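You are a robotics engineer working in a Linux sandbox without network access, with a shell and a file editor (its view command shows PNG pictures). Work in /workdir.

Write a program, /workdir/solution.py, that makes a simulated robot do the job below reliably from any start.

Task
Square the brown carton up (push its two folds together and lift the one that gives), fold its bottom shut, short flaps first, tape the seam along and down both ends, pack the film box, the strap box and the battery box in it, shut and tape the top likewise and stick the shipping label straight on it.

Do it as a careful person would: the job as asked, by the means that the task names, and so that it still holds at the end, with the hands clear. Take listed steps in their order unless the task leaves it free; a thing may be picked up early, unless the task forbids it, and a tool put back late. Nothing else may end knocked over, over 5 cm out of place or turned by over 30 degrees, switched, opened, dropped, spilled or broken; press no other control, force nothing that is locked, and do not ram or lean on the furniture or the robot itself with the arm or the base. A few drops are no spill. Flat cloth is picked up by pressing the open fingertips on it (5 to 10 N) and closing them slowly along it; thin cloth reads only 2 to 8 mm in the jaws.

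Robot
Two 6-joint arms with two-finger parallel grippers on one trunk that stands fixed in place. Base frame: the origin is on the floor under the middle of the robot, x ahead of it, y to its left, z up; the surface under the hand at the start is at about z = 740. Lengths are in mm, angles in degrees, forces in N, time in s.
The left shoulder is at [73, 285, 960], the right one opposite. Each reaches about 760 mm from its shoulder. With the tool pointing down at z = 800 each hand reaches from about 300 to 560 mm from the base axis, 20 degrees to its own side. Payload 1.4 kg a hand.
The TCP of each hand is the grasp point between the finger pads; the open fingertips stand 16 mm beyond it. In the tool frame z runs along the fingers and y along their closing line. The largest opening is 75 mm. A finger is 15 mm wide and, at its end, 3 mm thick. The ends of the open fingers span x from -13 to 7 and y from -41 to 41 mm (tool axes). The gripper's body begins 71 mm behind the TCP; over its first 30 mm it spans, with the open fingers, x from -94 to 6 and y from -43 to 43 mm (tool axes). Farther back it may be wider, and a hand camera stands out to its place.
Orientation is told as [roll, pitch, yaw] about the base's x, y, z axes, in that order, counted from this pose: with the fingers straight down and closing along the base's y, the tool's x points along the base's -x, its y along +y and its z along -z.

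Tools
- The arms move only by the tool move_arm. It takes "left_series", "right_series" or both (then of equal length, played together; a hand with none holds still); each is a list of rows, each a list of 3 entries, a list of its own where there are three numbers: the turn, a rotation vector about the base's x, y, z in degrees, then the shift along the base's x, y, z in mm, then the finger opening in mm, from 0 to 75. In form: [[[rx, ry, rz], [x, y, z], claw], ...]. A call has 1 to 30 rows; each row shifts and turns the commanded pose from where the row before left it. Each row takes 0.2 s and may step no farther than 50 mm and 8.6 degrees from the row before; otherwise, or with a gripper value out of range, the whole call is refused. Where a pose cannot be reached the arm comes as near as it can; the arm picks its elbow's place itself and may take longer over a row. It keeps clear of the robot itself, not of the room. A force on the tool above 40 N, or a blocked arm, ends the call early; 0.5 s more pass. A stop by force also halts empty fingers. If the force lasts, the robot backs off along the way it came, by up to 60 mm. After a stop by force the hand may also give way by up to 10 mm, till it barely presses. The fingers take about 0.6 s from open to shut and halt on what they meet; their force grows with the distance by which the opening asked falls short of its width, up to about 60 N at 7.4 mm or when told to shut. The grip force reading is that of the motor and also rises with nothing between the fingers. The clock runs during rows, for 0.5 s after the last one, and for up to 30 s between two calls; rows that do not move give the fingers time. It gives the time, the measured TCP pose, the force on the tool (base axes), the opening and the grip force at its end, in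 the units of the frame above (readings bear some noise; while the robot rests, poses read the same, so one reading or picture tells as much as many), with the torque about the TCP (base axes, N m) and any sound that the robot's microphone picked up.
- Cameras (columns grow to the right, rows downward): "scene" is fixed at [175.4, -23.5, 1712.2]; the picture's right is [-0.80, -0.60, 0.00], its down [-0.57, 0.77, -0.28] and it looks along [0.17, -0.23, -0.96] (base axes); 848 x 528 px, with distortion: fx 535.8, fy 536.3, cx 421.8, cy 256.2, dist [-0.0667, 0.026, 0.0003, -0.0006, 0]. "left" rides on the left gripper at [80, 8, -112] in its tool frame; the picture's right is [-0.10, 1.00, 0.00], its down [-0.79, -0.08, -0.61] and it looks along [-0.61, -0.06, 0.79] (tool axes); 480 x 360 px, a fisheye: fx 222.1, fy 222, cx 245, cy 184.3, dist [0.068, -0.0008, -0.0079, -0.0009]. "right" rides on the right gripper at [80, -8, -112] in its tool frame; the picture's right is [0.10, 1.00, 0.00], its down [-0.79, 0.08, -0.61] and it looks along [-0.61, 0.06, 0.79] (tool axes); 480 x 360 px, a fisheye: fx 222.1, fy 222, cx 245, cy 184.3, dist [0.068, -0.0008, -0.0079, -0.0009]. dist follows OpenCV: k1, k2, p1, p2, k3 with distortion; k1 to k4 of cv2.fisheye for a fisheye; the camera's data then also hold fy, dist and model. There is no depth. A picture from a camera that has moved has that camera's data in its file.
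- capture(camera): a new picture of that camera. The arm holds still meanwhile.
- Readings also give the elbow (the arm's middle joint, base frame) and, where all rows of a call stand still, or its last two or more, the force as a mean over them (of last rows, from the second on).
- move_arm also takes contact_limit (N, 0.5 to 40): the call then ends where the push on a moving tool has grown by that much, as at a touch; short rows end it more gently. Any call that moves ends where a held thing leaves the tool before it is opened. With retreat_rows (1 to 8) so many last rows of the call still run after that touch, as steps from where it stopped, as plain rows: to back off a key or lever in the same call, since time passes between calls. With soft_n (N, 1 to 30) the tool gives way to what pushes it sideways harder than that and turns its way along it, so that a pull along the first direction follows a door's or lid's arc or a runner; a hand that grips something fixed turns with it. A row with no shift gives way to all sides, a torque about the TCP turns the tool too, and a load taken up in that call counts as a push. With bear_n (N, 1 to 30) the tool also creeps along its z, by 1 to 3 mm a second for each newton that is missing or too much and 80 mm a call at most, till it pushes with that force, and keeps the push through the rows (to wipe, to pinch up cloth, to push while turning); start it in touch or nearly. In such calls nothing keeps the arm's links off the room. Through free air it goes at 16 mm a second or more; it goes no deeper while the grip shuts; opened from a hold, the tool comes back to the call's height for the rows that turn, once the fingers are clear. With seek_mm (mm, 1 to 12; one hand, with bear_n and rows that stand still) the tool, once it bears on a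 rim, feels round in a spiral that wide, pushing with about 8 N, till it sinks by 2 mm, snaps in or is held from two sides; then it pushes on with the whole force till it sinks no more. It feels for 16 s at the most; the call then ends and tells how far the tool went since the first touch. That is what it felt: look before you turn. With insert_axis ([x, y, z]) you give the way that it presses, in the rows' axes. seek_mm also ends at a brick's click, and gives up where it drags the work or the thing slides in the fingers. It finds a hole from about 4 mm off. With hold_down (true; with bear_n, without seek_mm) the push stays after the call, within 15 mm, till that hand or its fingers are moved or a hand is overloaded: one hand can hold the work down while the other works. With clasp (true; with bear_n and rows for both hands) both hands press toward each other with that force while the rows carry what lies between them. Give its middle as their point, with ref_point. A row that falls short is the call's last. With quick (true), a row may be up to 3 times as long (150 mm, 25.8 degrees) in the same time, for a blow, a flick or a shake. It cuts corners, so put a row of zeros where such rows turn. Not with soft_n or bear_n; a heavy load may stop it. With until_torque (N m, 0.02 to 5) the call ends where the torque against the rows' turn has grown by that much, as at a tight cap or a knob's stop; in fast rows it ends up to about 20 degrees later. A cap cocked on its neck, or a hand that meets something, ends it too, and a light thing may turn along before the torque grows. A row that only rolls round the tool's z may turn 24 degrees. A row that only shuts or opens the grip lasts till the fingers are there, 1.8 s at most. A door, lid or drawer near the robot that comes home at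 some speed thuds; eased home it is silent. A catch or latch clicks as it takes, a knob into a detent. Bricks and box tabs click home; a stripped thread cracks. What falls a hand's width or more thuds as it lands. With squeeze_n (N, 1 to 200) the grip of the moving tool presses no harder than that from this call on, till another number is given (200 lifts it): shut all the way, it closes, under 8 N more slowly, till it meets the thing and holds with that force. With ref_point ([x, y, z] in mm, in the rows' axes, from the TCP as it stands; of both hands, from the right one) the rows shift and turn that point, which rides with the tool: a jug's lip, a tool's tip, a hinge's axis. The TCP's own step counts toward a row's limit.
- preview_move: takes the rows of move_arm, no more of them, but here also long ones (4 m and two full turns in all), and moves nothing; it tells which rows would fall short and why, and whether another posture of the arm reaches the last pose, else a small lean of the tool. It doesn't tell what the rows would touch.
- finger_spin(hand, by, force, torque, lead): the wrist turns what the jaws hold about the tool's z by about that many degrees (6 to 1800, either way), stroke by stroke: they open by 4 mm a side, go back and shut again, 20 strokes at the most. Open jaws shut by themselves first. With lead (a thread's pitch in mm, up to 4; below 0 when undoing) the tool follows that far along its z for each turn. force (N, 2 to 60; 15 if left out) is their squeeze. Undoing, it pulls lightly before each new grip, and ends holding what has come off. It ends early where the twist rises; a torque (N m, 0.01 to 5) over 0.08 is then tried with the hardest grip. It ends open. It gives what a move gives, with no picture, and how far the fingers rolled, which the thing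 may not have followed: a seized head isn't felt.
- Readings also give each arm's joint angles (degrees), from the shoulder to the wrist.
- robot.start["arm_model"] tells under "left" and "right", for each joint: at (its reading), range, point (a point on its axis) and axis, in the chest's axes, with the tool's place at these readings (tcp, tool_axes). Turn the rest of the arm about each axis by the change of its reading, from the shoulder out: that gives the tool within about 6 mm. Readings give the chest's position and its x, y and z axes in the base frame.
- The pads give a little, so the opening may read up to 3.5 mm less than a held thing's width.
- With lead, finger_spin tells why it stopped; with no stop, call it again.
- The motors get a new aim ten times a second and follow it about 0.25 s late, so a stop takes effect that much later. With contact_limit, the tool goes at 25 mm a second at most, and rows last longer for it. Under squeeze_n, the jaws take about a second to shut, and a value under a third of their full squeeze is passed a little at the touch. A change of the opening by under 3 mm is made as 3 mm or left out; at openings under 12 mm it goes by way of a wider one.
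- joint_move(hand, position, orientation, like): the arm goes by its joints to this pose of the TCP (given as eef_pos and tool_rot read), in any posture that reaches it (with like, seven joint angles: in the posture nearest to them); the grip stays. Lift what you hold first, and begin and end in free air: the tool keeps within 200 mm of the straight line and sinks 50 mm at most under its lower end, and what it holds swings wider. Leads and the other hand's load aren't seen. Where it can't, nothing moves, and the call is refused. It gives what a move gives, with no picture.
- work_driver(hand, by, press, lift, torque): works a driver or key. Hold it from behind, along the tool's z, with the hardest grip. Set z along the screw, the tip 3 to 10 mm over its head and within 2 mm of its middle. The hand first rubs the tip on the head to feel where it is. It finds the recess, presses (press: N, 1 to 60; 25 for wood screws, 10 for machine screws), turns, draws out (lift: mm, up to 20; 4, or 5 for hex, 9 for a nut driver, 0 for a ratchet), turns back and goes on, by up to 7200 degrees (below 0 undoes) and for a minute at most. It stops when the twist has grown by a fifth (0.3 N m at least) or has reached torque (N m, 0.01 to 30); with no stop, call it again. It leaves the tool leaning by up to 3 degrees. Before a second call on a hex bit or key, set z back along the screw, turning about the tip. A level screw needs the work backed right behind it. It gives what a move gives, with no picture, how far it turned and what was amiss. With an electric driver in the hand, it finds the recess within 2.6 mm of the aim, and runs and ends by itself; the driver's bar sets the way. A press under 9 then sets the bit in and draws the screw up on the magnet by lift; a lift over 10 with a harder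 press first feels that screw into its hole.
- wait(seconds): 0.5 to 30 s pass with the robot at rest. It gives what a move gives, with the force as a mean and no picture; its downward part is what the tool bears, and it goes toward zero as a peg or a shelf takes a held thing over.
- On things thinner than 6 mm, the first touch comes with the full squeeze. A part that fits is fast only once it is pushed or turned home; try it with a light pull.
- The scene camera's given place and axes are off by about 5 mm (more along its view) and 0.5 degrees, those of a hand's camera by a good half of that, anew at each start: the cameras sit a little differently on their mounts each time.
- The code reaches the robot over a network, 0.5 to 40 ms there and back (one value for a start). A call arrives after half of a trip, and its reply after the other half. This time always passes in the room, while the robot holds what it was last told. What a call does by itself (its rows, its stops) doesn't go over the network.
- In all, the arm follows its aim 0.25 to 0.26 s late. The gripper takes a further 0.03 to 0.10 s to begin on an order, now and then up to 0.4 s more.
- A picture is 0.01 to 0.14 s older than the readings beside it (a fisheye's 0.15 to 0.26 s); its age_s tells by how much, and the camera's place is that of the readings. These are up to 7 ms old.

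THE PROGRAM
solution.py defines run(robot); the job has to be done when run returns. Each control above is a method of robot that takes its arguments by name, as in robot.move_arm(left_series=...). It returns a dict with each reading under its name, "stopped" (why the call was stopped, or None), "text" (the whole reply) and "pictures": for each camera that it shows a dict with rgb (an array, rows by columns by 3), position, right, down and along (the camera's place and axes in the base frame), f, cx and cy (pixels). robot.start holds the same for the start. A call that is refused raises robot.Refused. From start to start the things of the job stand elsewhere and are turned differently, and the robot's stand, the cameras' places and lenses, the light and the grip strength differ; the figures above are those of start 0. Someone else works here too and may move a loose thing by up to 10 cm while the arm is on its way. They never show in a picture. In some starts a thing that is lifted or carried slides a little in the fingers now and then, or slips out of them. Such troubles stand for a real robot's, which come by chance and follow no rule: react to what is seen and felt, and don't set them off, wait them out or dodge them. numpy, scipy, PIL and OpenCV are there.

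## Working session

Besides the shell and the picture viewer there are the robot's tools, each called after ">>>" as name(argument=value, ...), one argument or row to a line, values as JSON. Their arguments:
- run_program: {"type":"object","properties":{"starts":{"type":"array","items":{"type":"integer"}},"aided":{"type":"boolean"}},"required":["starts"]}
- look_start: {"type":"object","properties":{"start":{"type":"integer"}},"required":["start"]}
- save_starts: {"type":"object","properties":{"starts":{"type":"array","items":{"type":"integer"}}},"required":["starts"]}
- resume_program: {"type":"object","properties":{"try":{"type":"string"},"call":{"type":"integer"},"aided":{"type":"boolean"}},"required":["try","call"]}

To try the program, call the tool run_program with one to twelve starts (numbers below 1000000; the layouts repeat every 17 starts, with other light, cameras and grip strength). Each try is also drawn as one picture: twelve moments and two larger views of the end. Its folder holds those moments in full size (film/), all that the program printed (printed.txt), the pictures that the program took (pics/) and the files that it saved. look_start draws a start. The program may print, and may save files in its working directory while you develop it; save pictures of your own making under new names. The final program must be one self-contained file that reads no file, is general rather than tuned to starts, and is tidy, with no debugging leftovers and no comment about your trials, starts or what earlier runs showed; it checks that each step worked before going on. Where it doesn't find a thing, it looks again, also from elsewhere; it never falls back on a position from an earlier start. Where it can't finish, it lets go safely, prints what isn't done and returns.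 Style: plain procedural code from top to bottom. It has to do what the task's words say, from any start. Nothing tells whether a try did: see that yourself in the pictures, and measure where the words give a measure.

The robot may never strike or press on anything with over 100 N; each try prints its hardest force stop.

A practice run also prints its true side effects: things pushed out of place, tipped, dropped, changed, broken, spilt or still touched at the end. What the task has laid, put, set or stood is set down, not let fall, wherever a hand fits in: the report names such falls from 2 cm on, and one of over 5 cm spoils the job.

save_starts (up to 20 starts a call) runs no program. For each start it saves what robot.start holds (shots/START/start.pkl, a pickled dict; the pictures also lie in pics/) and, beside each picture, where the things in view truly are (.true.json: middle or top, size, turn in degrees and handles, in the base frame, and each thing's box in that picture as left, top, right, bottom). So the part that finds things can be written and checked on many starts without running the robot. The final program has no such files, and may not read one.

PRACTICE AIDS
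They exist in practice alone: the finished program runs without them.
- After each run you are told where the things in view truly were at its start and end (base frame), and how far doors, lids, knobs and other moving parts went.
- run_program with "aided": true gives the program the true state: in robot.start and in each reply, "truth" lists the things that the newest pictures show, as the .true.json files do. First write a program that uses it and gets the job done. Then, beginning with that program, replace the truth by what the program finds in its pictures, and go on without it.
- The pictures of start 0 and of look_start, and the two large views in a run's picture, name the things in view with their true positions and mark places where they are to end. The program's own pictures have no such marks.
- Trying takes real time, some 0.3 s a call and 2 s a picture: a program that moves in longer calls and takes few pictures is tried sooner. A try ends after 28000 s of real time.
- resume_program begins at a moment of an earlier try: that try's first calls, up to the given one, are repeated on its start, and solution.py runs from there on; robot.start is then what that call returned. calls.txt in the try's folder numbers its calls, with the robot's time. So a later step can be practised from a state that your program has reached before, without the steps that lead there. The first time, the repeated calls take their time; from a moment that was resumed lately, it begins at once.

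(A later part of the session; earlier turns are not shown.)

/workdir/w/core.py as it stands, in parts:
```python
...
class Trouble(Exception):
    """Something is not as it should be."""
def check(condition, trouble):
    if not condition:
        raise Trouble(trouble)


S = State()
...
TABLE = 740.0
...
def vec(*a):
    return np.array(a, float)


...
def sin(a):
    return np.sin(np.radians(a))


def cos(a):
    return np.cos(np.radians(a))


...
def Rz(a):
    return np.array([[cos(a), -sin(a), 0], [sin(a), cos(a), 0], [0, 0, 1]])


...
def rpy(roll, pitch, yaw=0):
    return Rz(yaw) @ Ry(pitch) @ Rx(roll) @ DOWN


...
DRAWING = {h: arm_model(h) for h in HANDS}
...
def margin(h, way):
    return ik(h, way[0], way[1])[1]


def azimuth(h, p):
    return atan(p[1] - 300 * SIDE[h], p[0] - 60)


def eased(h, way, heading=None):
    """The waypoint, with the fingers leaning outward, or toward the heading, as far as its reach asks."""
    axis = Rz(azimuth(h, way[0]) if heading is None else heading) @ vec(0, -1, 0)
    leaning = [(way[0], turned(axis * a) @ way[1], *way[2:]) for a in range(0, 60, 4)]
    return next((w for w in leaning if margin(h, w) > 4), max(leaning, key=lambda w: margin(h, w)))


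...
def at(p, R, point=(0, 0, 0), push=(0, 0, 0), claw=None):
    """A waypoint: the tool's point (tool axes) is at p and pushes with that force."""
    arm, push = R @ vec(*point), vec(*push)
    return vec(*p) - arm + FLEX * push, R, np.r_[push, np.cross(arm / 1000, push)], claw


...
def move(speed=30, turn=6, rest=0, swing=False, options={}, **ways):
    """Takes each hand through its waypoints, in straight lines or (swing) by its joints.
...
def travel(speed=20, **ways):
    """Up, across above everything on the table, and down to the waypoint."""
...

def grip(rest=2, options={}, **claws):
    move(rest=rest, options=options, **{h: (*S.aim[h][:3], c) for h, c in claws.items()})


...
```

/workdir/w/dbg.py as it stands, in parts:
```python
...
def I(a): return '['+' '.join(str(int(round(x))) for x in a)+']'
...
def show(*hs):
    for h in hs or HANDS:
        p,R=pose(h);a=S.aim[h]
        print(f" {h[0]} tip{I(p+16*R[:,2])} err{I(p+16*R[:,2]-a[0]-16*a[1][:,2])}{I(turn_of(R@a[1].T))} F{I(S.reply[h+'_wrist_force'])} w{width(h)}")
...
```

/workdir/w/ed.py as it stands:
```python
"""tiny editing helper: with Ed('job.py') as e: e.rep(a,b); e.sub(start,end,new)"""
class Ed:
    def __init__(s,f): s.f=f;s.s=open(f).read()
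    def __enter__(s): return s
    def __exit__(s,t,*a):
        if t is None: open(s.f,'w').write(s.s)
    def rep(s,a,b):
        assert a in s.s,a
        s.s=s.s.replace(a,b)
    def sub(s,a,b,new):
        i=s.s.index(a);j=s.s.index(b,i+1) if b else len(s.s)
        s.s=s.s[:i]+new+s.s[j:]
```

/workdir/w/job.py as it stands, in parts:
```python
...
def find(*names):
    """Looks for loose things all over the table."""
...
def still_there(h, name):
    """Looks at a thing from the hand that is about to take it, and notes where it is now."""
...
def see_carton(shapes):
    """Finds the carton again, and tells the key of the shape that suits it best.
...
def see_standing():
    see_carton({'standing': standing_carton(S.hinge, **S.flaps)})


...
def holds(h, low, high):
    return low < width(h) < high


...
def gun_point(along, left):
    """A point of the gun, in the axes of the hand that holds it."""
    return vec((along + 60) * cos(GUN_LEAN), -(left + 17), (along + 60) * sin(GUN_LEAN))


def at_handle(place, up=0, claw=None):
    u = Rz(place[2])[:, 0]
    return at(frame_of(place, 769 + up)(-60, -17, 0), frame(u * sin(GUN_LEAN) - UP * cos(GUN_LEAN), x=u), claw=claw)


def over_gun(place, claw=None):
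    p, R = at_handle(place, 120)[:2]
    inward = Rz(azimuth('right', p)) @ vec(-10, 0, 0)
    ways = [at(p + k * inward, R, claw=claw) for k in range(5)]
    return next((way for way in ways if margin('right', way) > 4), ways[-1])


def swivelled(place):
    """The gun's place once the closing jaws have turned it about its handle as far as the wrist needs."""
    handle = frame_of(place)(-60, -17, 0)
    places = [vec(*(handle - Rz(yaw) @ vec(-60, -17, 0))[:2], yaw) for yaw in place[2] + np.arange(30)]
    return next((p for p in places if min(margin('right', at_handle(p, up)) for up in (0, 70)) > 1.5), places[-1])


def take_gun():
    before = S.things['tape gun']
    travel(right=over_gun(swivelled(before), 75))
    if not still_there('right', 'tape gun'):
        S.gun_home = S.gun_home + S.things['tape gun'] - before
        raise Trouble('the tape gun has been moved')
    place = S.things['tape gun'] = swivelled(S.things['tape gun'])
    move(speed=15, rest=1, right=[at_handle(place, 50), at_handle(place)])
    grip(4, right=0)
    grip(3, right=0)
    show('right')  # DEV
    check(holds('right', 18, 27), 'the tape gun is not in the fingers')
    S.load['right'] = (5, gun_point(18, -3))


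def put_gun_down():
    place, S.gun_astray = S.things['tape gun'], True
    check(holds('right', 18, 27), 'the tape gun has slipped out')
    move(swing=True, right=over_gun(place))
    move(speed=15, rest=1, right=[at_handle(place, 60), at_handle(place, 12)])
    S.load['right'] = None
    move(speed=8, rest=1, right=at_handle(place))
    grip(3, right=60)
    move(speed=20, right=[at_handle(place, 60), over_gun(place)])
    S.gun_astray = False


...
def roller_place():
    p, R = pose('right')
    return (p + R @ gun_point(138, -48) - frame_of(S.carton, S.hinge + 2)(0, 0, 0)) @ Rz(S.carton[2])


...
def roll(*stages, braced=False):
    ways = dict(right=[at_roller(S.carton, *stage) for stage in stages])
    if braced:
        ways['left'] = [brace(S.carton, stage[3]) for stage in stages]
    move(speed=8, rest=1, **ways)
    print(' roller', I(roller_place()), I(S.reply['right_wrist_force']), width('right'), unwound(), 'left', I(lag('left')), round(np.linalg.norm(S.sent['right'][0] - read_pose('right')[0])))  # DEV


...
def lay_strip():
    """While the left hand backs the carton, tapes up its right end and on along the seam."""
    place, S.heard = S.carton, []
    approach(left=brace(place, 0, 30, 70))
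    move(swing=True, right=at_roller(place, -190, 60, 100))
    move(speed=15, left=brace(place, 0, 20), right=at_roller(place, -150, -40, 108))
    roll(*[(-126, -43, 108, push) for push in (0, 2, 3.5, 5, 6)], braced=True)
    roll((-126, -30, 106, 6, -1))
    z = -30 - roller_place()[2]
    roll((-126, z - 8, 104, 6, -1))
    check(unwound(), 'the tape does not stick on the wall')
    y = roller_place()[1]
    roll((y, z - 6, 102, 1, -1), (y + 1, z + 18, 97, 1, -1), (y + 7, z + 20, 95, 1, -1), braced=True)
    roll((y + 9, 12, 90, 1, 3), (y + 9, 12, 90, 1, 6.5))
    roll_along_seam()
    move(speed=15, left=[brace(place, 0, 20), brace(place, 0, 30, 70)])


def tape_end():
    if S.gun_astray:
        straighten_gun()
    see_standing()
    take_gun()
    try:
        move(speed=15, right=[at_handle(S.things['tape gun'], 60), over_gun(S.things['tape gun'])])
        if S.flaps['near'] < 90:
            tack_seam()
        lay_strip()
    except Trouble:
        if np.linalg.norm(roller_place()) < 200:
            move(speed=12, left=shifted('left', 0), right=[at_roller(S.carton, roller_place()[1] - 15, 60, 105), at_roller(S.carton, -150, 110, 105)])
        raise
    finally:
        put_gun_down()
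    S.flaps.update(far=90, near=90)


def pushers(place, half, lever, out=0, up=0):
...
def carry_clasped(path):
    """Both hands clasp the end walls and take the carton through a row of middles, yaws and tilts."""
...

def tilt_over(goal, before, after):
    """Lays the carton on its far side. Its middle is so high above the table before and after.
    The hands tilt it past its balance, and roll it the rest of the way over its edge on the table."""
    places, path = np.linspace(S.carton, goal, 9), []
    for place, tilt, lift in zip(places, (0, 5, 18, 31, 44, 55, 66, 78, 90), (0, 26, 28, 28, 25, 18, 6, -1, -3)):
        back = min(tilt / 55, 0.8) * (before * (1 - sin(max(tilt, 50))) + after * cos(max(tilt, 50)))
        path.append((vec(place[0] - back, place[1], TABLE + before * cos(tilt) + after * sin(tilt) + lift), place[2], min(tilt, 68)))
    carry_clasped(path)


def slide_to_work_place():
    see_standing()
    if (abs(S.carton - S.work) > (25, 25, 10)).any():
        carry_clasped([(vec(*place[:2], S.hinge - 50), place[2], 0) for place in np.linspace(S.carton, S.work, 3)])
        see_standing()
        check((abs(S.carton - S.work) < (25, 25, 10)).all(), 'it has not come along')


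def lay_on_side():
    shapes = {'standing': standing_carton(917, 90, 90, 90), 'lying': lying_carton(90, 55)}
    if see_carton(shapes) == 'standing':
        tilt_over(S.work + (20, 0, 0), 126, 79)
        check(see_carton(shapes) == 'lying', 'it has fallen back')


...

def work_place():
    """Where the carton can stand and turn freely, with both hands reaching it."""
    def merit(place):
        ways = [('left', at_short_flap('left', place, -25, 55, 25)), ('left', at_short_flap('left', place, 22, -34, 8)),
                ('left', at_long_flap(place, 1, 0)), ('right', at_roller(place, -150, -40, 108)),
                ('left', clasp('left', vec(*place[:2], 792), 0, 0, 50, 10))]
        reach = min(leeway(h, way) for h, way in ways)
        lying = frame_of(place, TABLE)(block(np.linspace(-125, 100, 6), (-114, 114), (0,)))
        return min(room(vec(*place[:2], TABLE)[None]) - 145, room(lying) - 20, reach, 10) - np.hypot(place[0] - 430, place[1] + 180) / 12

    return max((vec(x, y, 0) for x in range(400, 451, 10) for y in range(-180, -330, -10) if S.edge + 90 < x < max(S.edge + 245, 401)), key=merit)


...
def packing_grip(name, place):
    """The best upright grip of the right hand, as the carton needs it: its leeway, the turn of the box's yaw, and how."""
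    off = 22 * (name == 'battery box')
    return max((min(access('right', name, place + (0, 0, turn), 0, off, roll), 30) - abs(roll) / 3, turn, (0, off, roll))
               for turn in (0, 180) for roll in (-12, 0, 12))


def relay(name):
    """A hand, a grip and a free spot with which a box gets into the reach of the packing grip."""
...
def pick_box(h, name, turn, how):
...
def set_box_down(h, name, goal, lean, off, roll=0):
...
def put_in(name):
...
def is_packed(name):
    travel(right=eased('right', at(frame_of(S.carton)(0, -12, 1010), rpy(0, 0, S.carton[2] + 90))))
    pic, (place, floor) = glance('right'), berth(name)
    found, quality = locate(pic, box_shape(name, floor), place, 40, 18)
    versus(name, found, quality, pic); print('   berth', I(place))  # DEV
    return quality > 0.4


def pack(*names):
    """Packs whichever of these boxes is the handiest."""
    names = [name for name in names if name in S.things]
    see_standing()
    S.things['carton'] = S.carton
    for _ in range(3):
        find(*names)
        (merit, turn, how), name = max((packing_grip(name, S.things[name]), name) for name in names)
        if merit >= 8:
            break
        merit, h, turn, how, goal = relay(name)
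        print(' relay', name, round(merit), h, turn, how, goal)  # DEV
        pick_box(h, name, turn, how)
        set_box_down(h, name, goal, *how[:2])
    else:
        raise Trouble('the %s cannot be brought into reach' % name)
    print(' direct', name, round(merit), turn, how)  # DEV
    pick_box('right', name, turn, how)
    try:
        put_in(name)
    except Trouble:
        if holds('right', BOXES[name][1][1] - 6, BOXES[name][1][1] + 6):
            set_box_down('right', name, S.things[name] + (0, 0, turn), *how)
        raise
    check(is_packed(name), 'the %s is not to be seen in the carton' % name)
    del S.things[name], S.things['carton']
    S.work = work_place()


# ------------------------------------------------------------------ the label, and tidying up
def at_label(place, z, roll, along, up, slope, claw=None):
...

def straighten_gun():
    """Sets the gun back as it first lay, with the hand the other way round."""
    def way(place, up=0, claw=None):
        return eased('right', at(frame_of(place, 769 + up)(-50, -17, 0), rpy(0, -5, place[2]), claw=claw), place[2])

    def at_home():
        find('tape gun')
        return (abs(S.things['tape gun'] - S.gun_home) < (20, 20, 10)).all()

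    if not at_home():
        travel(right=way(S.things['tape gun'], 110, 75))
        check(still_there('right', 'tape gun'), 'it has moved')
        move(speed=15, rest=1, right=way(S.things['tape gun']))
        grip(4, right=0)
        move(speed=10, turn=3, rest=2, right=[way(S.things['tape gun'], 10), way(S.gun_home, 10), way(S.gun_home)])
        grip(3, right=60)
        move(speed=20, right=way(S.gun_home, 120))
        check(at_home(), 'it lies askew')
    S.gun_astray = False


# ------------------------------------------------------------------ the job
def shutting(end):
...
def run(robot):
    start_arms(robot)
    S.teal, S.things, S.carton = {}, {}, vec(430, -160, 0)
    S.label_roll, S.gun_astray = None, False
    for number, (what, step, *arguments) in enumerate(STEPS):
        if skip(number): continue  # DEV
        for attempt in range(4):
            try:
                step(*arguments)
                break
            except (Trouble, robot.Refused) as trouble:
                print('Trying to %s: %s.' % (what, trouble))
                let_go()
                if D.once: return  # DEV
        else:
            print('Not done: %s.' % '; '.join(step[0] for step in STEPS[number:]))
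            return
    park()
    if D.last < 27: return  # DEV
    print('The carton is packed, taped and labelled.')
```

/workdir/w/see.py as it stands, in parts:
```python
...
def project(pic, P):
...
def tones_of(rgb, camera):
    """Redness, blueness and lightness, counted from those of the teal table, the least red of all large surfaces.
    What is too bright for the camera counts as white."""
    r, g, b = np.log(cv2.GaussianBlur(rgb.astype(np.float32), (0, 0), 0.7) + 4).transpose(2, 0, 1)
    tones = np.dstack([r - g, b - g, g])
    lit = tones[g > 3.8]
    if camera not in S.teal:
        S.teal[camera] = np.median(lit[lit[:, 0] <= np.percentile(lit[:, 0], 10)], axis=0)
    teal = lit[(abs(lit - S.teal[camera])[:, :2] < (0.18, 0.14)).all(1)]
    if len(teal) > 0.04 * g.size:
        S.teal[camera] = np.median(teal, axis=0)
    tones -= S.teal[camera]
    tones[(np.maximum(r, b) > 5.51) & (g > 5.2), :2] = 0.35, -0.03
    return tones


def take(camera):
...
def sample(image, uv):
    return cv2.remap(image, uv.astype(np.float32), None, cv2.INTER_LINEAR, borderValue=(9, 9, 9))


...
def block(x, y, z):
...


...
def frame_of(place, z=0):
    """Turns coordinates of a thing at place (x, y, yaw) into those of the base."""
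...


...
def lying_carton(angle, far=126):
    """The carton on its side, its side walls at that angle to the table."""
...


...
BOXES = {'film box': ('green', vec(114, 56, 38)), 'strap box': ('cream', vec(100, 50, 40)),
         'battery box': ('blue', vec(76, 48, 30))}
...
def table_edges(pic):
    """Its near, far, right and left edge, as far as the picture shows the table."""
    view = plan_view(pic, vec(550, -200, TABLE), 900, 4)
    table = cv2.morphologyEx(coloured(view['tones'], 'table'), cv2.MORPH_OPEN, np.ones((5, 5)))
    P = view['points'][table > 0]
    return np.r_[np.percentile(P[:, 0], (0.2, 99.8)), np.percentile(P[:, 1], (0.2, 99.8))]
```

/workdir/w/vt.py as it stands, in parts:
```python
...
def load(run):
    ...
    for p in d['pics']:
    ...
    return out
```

```bash
cd /workdir/w; python3 - <<'X'
from ed import Ed
with Ed('see.py') as e:
    e.sub("    if len(teal) > 0.04 * g.size:","    tones[(np.max","    tones -= np.median(teal, axis=0) if len(teal) > 0.04 * g.size else S.teal[camera]\n")
    e.rep("    P = view['points'][table > 0]\n","    P = view['points'][table > 0]\n    check(len(P), 'the table is not to be seen')\n")
with Ed('core.py') as e:
    e.rep('''def grip(rest=2, options={}, **claws):
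    move(rest=rest, options=options, **{h: (*S.aim[h][:3], c) for h, c in claws.items()})''','''def grip(rest=2, **claws):
    with suppress(Trouble):
        return move(rest=rest, **{h: (*S.aim[h][:3], claw) for h, claw in claws.items()})
    move(rest=rest, **{h: S.aim[h] for h in claws})''')
with Ed('job.py') as e:
    e.sub("def tilt_over(","def slide_to_work_place",'''def tilt_over(goal, before, after):
    """Lays the carton on its far side. Its middle is so high above the table before and after. The hands take it
    nearer than its middle, so that its weight helps, tilt it past its balance and roll it on over its edge."""
    places, after, path = np.linspace(S.carton - (32, 0, 0), goal, 9), after + 32, []
    for place, tilt, lift in zip(places, (0, 5, 18, 31, 44, 55, 66, 78, 90), (0, 26, 26, 24, 22, 16, 6, -1, -3)):
        back = min(tilt / 55, 0.8) * (before * (1 - sin(max(tilt, 50))) + after * cos(max(tilt, 50)))
        path.append((vec(place[0] - back, place[1], TABLE + before * cos(tilt) + after * sin(tilt) + lift), place[2], min(tilt, 72)))
    carry_clasped(path)


''')
    e.sub("def lay_on_side(","def work_place",'''def lies_on_side():
    """On its side, the half-shut carton shows a plain wall from above: no tape and no opening."""
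    see_carton({'lying': lying_carton(90, 55)})
    pic, wall = take('scene'), frame_of(S.carton, 898)(block(range(-110, 41, 2), range(-98, 99, 2), (0,)))
    tones = sample(pic['tones'], project(pic, wall.reshape(76, 99, 3)))
    steps = np.linalg.norm([tones[3:, 3:] - tones[:-3, :-3], tones[3:, :-3] - tones[:-3, 3:]], axis=3).max(0)
    print('   plain', (steps > 0.2).mean().round(3))  # DEV
    if (steps > 0.2).mean() < 0.065:
        return True
    S.carton = S.carton - (35, 0, 0)
    see_standing()
    return False


def lay_on_side():
    if not lies_on_side():
        tilt_over(S.work + (20, 0, 0), 126, 79)
        check(lies_on_side(), 'it has fallen back')


def set_upright():
    S.hinge, S.flaps = 846, dict(far=0, near=0, short=0)
    if lies_on_side():
        tilt_over(S.work, 79, 55)
        check(not lies_on_side(), 'it has fallen back')
    S.height = 1010
    slide_to_work_place()


''')
    e.sub("def pack(*names)","# ------------------------------------------------------------------ the label",'''def fetch_box(names):
    """Takes whichever of these boxes is the handiest in the packing grip. Tells its name and how it was taken."""
    for _ in range(3):
        find(*names)
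        (merit, turn, how), name = max((packing_grip(name, S.things[name]), name) for name in names)
        if merit >= 8:
            print(' direct', name, round(merit), turn, how)  # DEV
            pick_box('right', name, turn, how)
            return name, turn, how
        merit, h, turn, how, goal = relay(name)
        print(' relay', name, round(merit), h, turn, how, goal)  # DEV
        pick_box(h, name, turn, how)
        set_box_down(h, name, goal, *how[:2])
    raise Trouble('the %s cannot be brought into reach' % name)


def pack(*names):
    see_standing()
    S.things['carton'] = S.carton
    if not (S.fetched and is_packed(S.fetched)):
        name, turn, how = fetch_box([name for name in names if name in S.things])
        S.fetched = name
        try:
            put_in(name)
        except Trouble:
            if holds('right', BOXES[name][1][1] - 6, BOXES[name][1][1] + 6):
                set_box_down('right', name, S.things[name] + (0, 0, turn), *how)
            raise
        check(is_packed(name), 'the %s is not to be seen in the carton' % name)
    del S.things[S.fetched], S.things['carton']
    S.fetched, S.work = None, work_place()


''')
    e.rep("S.label_roll, S.gun_astray = None, False","S.fetched, S.label_roll, S.gun_astray = None, None, False")
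    e.rep('''    roll((y + 9, 12, 90, 1, 3), (y + 9, 12, 90, 1, 6.5))
''','''    y += 7 + np.clip(y + 24 - roller_place()[1], -8, 20)
    roll((y, z + 20, 92, 1, -1), (y, 12, 90, 1, 3), (y, 12, 90, 1, 6.5))
''')
    e.sub("def swivelled(","def put_gun_down",'''def gun_reach(place):
    return min(margin('right', at_handle(place, up)) for up in (0, 70))


def swivelled(place):
    """The gun's place once the closing jaws have turned it about its handle as far as the wrist needs."""
    handle = frame_of(place)(-60, -17, 0)
    places = [vec(*(handle - Rz(yaw) @ vec(-60, -17, 0))[:2], yaw) for yaw in place[2] + np.arange(16)]
    return next((p for p in places if gun_reach(p) > 1.5), max(places, key=gun_reach))


def handy(place):
    """The nearest place toward the right arm's base at which the gun is in easy reach."""
    places = [place - Rz(azimuth('right', place)) @ vec(inward, 0, 0) for inward in range(0, 140, 10)]
    return next((p for p in places if gun_reach(swivelled(p)) > 1.5 and np.hypot(*(p[:2] - (60, -300))) < 570), place)


def shift_gun(goal):
    """Sets the gun down at the goal, with the hand the other way round, which reaches farther."""
    def way(place, up=0, claw=None):
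        return eased('right', at(frame_of(place, 769 + up)(-50, -17, 0), rpy(0, -5, place[2]), claw=claw), place[2])

    def in_place():
        find('tape gun')
        return (abs(S.things['tape gun'] - goal) < (15, 15, 10)).all()

    if not in_place():
        travel(right=way(S.things['tape gun'], 110, 75))
        check(still_there('right', 'tape gun'), 'the tape gun has moved')
        move(speed=15, rest=1, right=way(S.things['tape gun']))
        grip(4, right=0)
        move(speed=10, turn=3, rest=2, right=[way(S.things['tape gun'], 10), way(goal, 10), way(goal)])
        grip(3, right=60)
        move(speed=20, right=way(goal, 120))
        check(in_place(), 'the tape gun lies askew')
    S.gun_astray = False


def take_gun():
    before = S.things['tape gun']
    travel(right=over_gun(swivelled(before), 75))
    if not still_there('right', 'tape gun'):
        S.gun_home, S.gun_astray = S.gun_home + S.things['tape gun'] - before, True
        raise Trouble('the tape gun has been moved')
    place = S.things['tape gun'] = swivelled(S.things['tape gun'])
    move(speed=15, rest=1, right=[at_handle(place, 50), at_handle(place)])
    grip(4, right=0)
    grip(3, right=0)
    show('right')  # DEV
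    S.gun_astray = True
    check(holds('right', 18, 27), 'the tape gun is not in the fingers')
    S.load['right'] = (5, gun_point(18, -3))


''')
    e.rep("    place, S.gun_astray = S.things['tape gun'], True\n","    place = S.things['tape gun']\n")
    e.rep('''    move(speed=20, right=[at_handle(place, 60), over_gun(place)])
    S.gun_astray = False
''','''    move(speed=20, right=[at_handle(place, 60), over_gun(place)])
''')
    e.rep('''    if S.gun_astray:
        straighten_gun()
    see_standing()''','''    if S.gun_astray:
        shift_gun(handy(S.gun_home))
    see_standing()''')
    e.rep('''    S.flaps.update(far=90, near=90)
''','''    S.flaps.update(far=90, near=90)
    S.gun_astray = False
''')
    e.rep("None, None, False","None, None, True")
    e.sub("def straighten_gun(","# ------------------------------------------------------------------ the job",'''def straighten_gun():
    shift_gun(S.gun_home)


''')
X
python3 - <<'X'
import pickle
from job import *
from dbg import I
S.arm=dict(DRAWING)
G=pickle.load(open('gun.pkl','rb'))
for g in sorted({tuple(G[k]) for k in range(17)}):
    p=vec(*g,10);print(I(p),round(np.hypot(*(p[:2]-(60,-300)))),I(swivelled(p)),round(gun_reach(swivelled(p)),1),I(handy(p)),round(gun_reach(swivelled(handy(p))),1))
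X
```

```text
[364 -666 10] 476 [364 -666 10] 15.7 [364 -666 10] 15.7
[364 -516 10] 373 [364 -516 10] 4.9 [364 -516 10] 4.9
[414 -666 10] 509 [414 -666 10] 9.8 [414 -666 10] 9.8
[414 -616 10] 475 [414 -616 10] 6.5 [414 -616 10] 6.5
[414 -516 10] 415 [412 -512 14] 2.1 [414 -516 10] 2.1
[414 -466 10] 391 [409 -458 19] 1.7 [414 -466 10] 1.7
[464 -666 10] 545 [464 -666 10] 4.4 [464 -666 10] 4.4
[464 -516 10] 458 [459 -508 19] 1.6 [464 -516 10] 1.6
[514 -666 10] 583 [513 -664 12] 1.8 [498 -653 10] 2.4
[514 -566 10] 526 [509 -558 19] 1.6 [514 -566 10] 1.6
[564 -616 10] 595 [559 -608 19] 1.5 [539 -600 10] 2.3
[564 -516 10] 548 [555 -502 25] -0.8 [500 -488 10] 1.7
```

```bash
cd /workdir; ls; ls w | head -80; wc -l w/*.py | tail -40; cat solution.py
```

```text
pics
runs
shots
solution.py
start0
w
M.pkl
__pycache__
a.png
b.png
build.py
clear.py
core.py
core_old.py
core_v1.py
dbg.py
dev.py
dry.py
dry2.py
dry4.sh
ed.py
err.pkl
final.py
gun.pkl
job.py
job_v1.py
job_v2.py
job_v3.py
kin.py
last.sh
laststart.pkl
lay.py
lg.sh
lib.py
logs.sh
mk.sh
mont.py
prev.pkl
prev2.pkl
see.py
smoke.py
sol_tape1.py
sol_tape_ok.py
st
st.py
st.sh
st2
st3
stages.py
starts
stiff.pkl
sum.sh
t1.py
t10.py
t11.py
t12.py
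t13.py
t14.py
t15.py
t16.py
t17.py
t18.py
t19.py
t2.py
t20.py
t21.py
t22.py
t23.py
t24.py
t25.py
t26.py
t27.py
t28.py
t29.py
t3.py
t30.py
t31.py
t32.py
t33.py
t4.py
t5.py
t6.py
t7.py
t8.py
t9.py
    16 w/t1.py
    18 w/t10.py
    12 w/t11.py
    21 w/t12.py
    16 w/t13.py
    16 w/t14.py
    15 w/t15.py
     9 w/t16.py
    30 w/t17.py
    24 w/t18.py
    14 w/t19.py
    16 w/t2.py
    14 w/t20.py
    16 w/t21.py
    21 w/t22.py
    46 w/t23.py
    11 w/t24.py
    44 w/t25.py
    58 w/t26.py
    15 w/t27.py
    32 w/t28.py
    14 w/t29.py
    12 w/t3.py
    16 w/t30.py
    11 w/t31.py
    11 w/t32.py
    13 w/t33.py
    23 w/t4.py
    28 w/t5.py
    13 w/t6.py
    20 w/t7.py
    14 w/t8.py
    19 w/t9.py
    11 w/tv.py
    22 w/vc.py
    21 w/vp.py
    35 w/vs.py
    27 w/vt.py
    12 w/zoom.py
  8166 total
import sys; sys.path.insert(0,'/workdir/w')
import job,dbg
def run(robot): dbg.begin(job,robot,99,True,False)
```

```bash
cd /workdir/w; cat core.py
```

```text
from contextlib import suppress
from itertools import chain

import cv2
import numpy as np
from scipy.spatial.transform import Rotation


class State:
    """What the program knows about the robot and the job."""


class Trouble(Exception):
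    """Something is not as it should be."""


def check(condition, trouble):
    if not condition:
        raise Trouble(trouble)


S = State()
HANDS = ('left', 'right')
SIDE = {'left': 1, 'right': -1}
TABLE = 740.0


# ------------------------------------------------------------------ geometry
def vec(*a):
    return np.array(a, float)


def unit(v):
    return np.asarray(v, float) / np.linalg.norm(v)


def sin(a):
    return np.sin(np.radians(a))


def cos(a):
    return np.cos(np.radians(a))


def atan(y, x):
    return np.degrees(np.arctan2(y, x))


def turned(v):
    return Rotation.from_rotvec(np.radians(v)).as_matrix()


def turn_of(R):
    return np.degrees(Rotation.from_matrix(R).as_rotvec())


def Rx(a):
    return np.array([[1, 0, 0], [0, cos(a), -sin(a)], [0, sin(a), cos(a)]])


def Ry(a):
    return np.array([[cos(a), 0, sin(a)], [0, 1, 0], [-sin(a), 0, cos(a)]])


def Rz(a):
    return np.array([[cos(a), -sin(a), 0], [sin(a), cos(a), 0], [0, 0, 1]])


UP = vec(0, 0, 1)
DOWN = np.diag([-1.0, 1, -1])


def rpy(roll, pitch, yaw=0):
    return Rz(yaw) @ Ry(pitch) @ Rx(roll) @ DOWN


def frame(z, x=None, y=None):
    z = unit(z)
    x = np.cross(y, z) if x is None else np.asarray(x, float)
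    x = unit(x - z * (x @ z))
    return np.array([x, np.cross(z, x), z]).T


# ------------------------------------------------------------------ the arms
Q_LOW = vec(-148, -88, 2, -88, 2, -118)
Q_HIGH = vec(173, 118, 175, 88, 178, 118)
WRIST = vec(44, 0, 166.3)
UPPER, FORE, BEND = 264.0, np.hypot(245, 60), atan(60, 245)
FLANGE = np.array([[0, 0, 1.0], [0, 1, 0], [-1, 0, 0]])
STIFFNESS = vec(80, 80, 80, 10, 10, 10)
FRICTION = vec(0.36, 1.2, 1.05, 1.05, 1.05, 1.05)
FLEX = 0.35


def arm_model(h, errors=np.zeros(12)):
    """An arm's place, its tilt and its joints' zeros, given how these differ from the drawing."""
    return vec(60, 300 * SIDE[h], 960) + errors[:3], turned(errors[3:6]), errors[6:12]


DRAWING = {h: arm_model(h) for h in HANDS}


def links(h, q, arm=None):
    """Points on the six joints' axes, those axes, and the tool's pose."""
    base, tilt, zeros = arm or S.arm[h]
    s, q = -SIDE[h], q + zeros
    Z = tilt @ Rz(s * q[0])
    shoulder = base + Z @ vec(20, 0, 0)
    elbow = shoulder + Z @ Ry(q[1]) @ vec(0, 0, UPPER)
    knuckle = elbow + Z @ Ry(q[1] + q[2] - 90) @ vec(245, 0, 60)
    R4 = Z @ Ry(q[1] + q[2] - 90 + q[3])
    wrist = knuckle + 74 * R4[:, 0]
    R = R4 @ Rz(SIDE[h] * (q[4] - 90)) @ Rx(s * q[5]) @ FLANGE
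    points = np.array([base, shoulder, elbow, knuckle, wrist, wrist])
    axes = np.array([s * Z[:, 2], Z[:, 1], Z[:, 1], Z[:, 1], SIDE[h] * R4[:, 2], s * R[:, 2]])
    return points, axes, wrist + R @ WRIST, R


def fk(h, q, arm=None):
    return links(h, q, arm)[2:]


def ik(h, p, R):
    """Joint angles for a pose, and how many degrees they keep from their ends."""
    base, tilt, zeros = S.arm[h]
    s = -SIDE[h]
    W = (p - R @ WRIST - base) @ tilt
    a = atan(W[1], W[0])
    local = Rz(-a) @ tilt.T @ R
    d = local[:, 2]
    side = np.degrees(np.arcsin(np.clip(d[1], -1, 1)))
    dip = (atan(-d[2], d[0]) + 120) % 360 - 120
    u, v = np.hypot(W[0], W[1]) - 20 - 74 * cos(dip), W[2] + 74 * sin(dip)
    D = np.hypot(u, v)
    inner = np.degrees(np.arccos(np.clip((UPPER ** 2 + FORE ** 2 - D * D) / (2 * UPPER * FORE), -1, 1)))
    lift = np.degrees(np.arccos(np.clip((UPPER ** 2 + D * D - FORE ** 2) / (2 * UPPER * D), -1, 1)))
    q2, q3 = atan(u, v) - lift, 180 - inner + BEND
    M = (Ry(dip) @ Rz(side)).T @ local @ FLANGE.T
    q = vec(s * a, q2, q3, dip - (q2 + q3 - 90), 90 + SIDE[h] * side, s * atan(M[2, 1], M[1, 1])) - zeros
    return q, min((q - Q_LOW).min(), (Q_HIGH - q).min(), (UPPER + FORE - D) * 0.8)


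def margin(h, way):
    return ik(h, way[0], way[1])[1]


def azimuth(h, p):
    return atan(p[1] - 300 * SIDE[h], p[0] - 60)


def eased(h, way, heading=None):
    """The waypoint, with the fingers leaning outward, or toward the heading, as far as its reach asks."""
    axis = Rz(azimuth(h, way[0]) if heading is None else heading) @ vec(0, -1, 0)
    leaning = [(way[0], turned(axis * a) @ way[1], *way[2:]) for a in range(0, 60, 4)]
    return next((w for w in leaning if margin(h, w) > 4), max(leaning, key=lambda w: margin(h, w)))


def give(h, q, wrench):
    """How far the soft joints yield (degrees) while the tool exerts a wrench about its TCP."""
    points, axes, p, R = links(h, q)
    moments = np.cross((p - points) / 1000, wrench[:3]) + wrench[3:]
    return np.degrees((axes * moments).sum(1) / STIFFNESS)


def read_pose(h):
    return np.array(S.reply[h + '_eef_pos']), rpy(*S.reply[h + '_tool_rot'])


def pose(h):
    return fk(h, joints(h))


def joints(h):
    return np.array(S.reply[h + '_joint angles'])[[0, 1, 3, 4, 5, 6]]


def width(h):
    return S.reply[h + '_width']


def at(p, R, point=(0, 0, 0), push=(0, 0, 0), claw=None):
    """A waypoint: the tool's point (tool axes) is at p and pushes with that force."""
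    arm, push = R @ vec(*point), vec(*push)
    return vec(*p) - arm + FLEX * push, R, np.r_[push, np.cross(arm / 1000, push)], claw


def tip(p, R, push=(0, 0, 0), claw=None, side=0):
    """A waypoint for the fingertips, or with side for one of them."""
    return at(p, R, (0, side, 16), push, claw)


def start_arms(robot):
    S.robot, S.reply, S.arm = robot, robot.start, dict(DRAWING)
    S.sent, S.aim, S.drag, S.claw, S.load, S.last = {}, {}, {}, {}, {}, {}
    S.height, S.heard = 1010, []
    for h in HANDS:
        S.claw[h], S.load[h] = float(np.clip(width(h), 0, 75)), None
        take_reading(h)


def take_reading(h):
    S.sent[h], S.aim[h] = read_pose(h), (*pose(h), np.zeros(6), None)
    S.drag[h], S.last[h] = np.zeros(6), joints(h)


def command(h, q, wrench):
    """The pose to ask for, so that the arm comes to q against its load and its joints' friction."""
    if S.load[h] is not None:
        weight, centre = S.load[h]
        wrench = wrench + np.r_[weight * UP, np.cross(fk(h, q)[1] @ centre / 1000, weight * UP)]
    q = q + give(h, q, wrench)
    S.drag[h] = np.clip(S.drag[h] + (q - S.last[h]) * 5, -1, 1)
    S.last[h] = q
    q = q + S.drag[h] * FRICTION
    q[2] = max(q[2], BEND + 6)
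    return fk(h, np.clip(q, Q_LOW + 0.5, Q_HIGH - 0.5), DRAWING[h])


def start_afresh(h):
    """After a stop the commanded pose is not known exactly, so it is set anew to where the hand is."""
    take_reading(h)
    p, R = command(h, joints(h), np.zeros(6))
    angles = Rotation.from_matrix(R @ DOWN).as_euler('xyz', degrees=True)
    with suppress(S.robot.Refused):
        S.reply = S.robot.joint_move(hand=h, position=p.tolist(), orientation=angles.tolist(), like=S.reply[h + '_joint angles'])
        S.sent[h] = (p, R)


def softness(h, way, direction):
    """By how many mm the hand gives for each newton with which it pushes."""
    q = ik(h, *way[:2])[0]
    return np.linalg.norm(fk(h, q + give(h, q, np.r_[direction, 0, 0, 0]))[0] - fk(h, q)[0])


def rows_needed(a, b, speed, turn):
    far = max(np.linalg.norm(b[0] - a[0]) / speed, np.linalg.norm(turn_of(b[1] @ a[1].T)) / turn)
    return max(1, int(np.ceil(far - 1e-6)))


def between(a, b, t):
    return a[0] + (b[0] - a[0]) * t, turned(turn_of(b[1] @ a[1].T) * t) @ a[1]


def move(speed=30, turn=6, rest=0, swing=False, options={}, **ways):
    """Takes each hand through its waypoints, in straight lines or (swing) by its joints.
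    Speed and turn are per row."""
    ways = {h: [w] if isinstance(w, tuple) else list(w) for h, w in ways.items()}
    rows = {h: [] for h in ways}
    sent = dict(S.sent)
    for k in range(max(map(len, ways.values()))):
        goal = {h: w[min(k, len(w) - 1)] for h, w in ways.items()}
        ends = {h: (ik(h, *S.aim[h][:2])[0], ik(h, *goal[h][:2])[0]) for h in ways}
        n = max(rows_needed(S.aim[h], goal[h], speed, turn) for h in ways)
        if swing:
            n = max([n] + [int(abs(b - a).max() / turn) for a, b in ends.values()])
        for h in ways:
            S.claw[h] = S.claw[h] if goal[h][3] is None else float(goal[h][3])
            if margin(h, goal[h]) < -1: print('UNREACH', h, goal[h][0].round(), ends[h][1].round())  # DEV
        for t in np.arange(1, n + 1) / n:
            step = {}
            for h in ways:
                a, b = ends[h]
                q = a + (b - a) * t if swing else ik(h, *between(S.aim[h], goal[h], t))[0]
                step[h] = command(h, q, S.aim[h][2] + (goal[h][2] - S.aim[h][2]) * t)
            parts = max(rows_needed(sent[h], step[h], 48, 8.3) for h in ways)
            for h in ways:
                rows[h] += [(*between(sent[h], step[h], (i + 1) / parts), S.claw[h]) for i in range(parts)]
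            sent.update(step)
        S.aim.update(goal)
    for h in ways:
        rows[h] += rows[h][-1:] * rest
    play(rows, options)


def play(rows, options):
    for first in range(0, max(map(len, rows.values())), 30):
        series, sent = {}, dict(S.sent)
        for h in rows:
            series[h + '_series'] = []
            for p, R, claw in rows[h][first:first + 30]:
                series[h + '_series'].append([turn_of(R @ sent[h][1].T).tolist(), (p - sent[h][0]).tolist(), claw])
                sent[h] = (p, R)
        S.reply, S.sent = S.robot.move_arm(**series, **options), sent
        S.heard += [line for line in S.reply['text'].split('\n') if line.startswith('heard')]
        if S.reply['stopped'] or 'out of reach' in S.reply['text']:
            print('STOP', str(S.reply['stopped'] or [l for l in S.reply['text'].split('\n') if 'out of reach' in l]).replace('stopped in ', '').split('(the readings')[0].split('; the commanded')[0])  # DEV
            for h in HANDS:
                start_afresh(h)
            raise Trouble('an arm was stopped on its way')


def raised(h, way):
    return eased(h, (vec(*way[0][:2], max(way[0][2], S.height)), way[1], np.zeros(6), None))


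def travel(speed=20, **ways):
    """Up, across above everything on the table, and down to the waypoint."""
    low = {h: raised(h, S.aim[h]) for h in ways if S.aim[h][0][2] < S.height - 5}
    high = {h: (*raised(h, w)[:3], w[3]) for h, w in ways.items()}
    if low:
        move(speed=35, **low)
    move(speed=45, turn=8, swing=True, **high)
    if any(w[0][2] < S.height for w in ways.values()):
        move(speed=speed, **ways)


def grip(rest=2, **claws):
    with suppress(Trouble):
        return move(rest=rest, **{h: (*S.aim[h][:3], claw) for h, claw in claws.items()})
    move(rest=rest, **{h: S.aim[h] for h in claws})


def shifted(h, d, claw=None):
    return S.aim[h][0] + d, S.aim[h][1], np.zeros(6), claw


def wait(seconds):
    S.reply = S.robot.wait(seconds=seconds)


def fingertips(h):
    p, R = pose(h)
    return p + 16 * R[:, 2]


def together(*steps):
    """Turns a row of steps for both hands into each hand's waypoints."""
    return {h: [step[h] for step in steps] for h in steps[0]}
```

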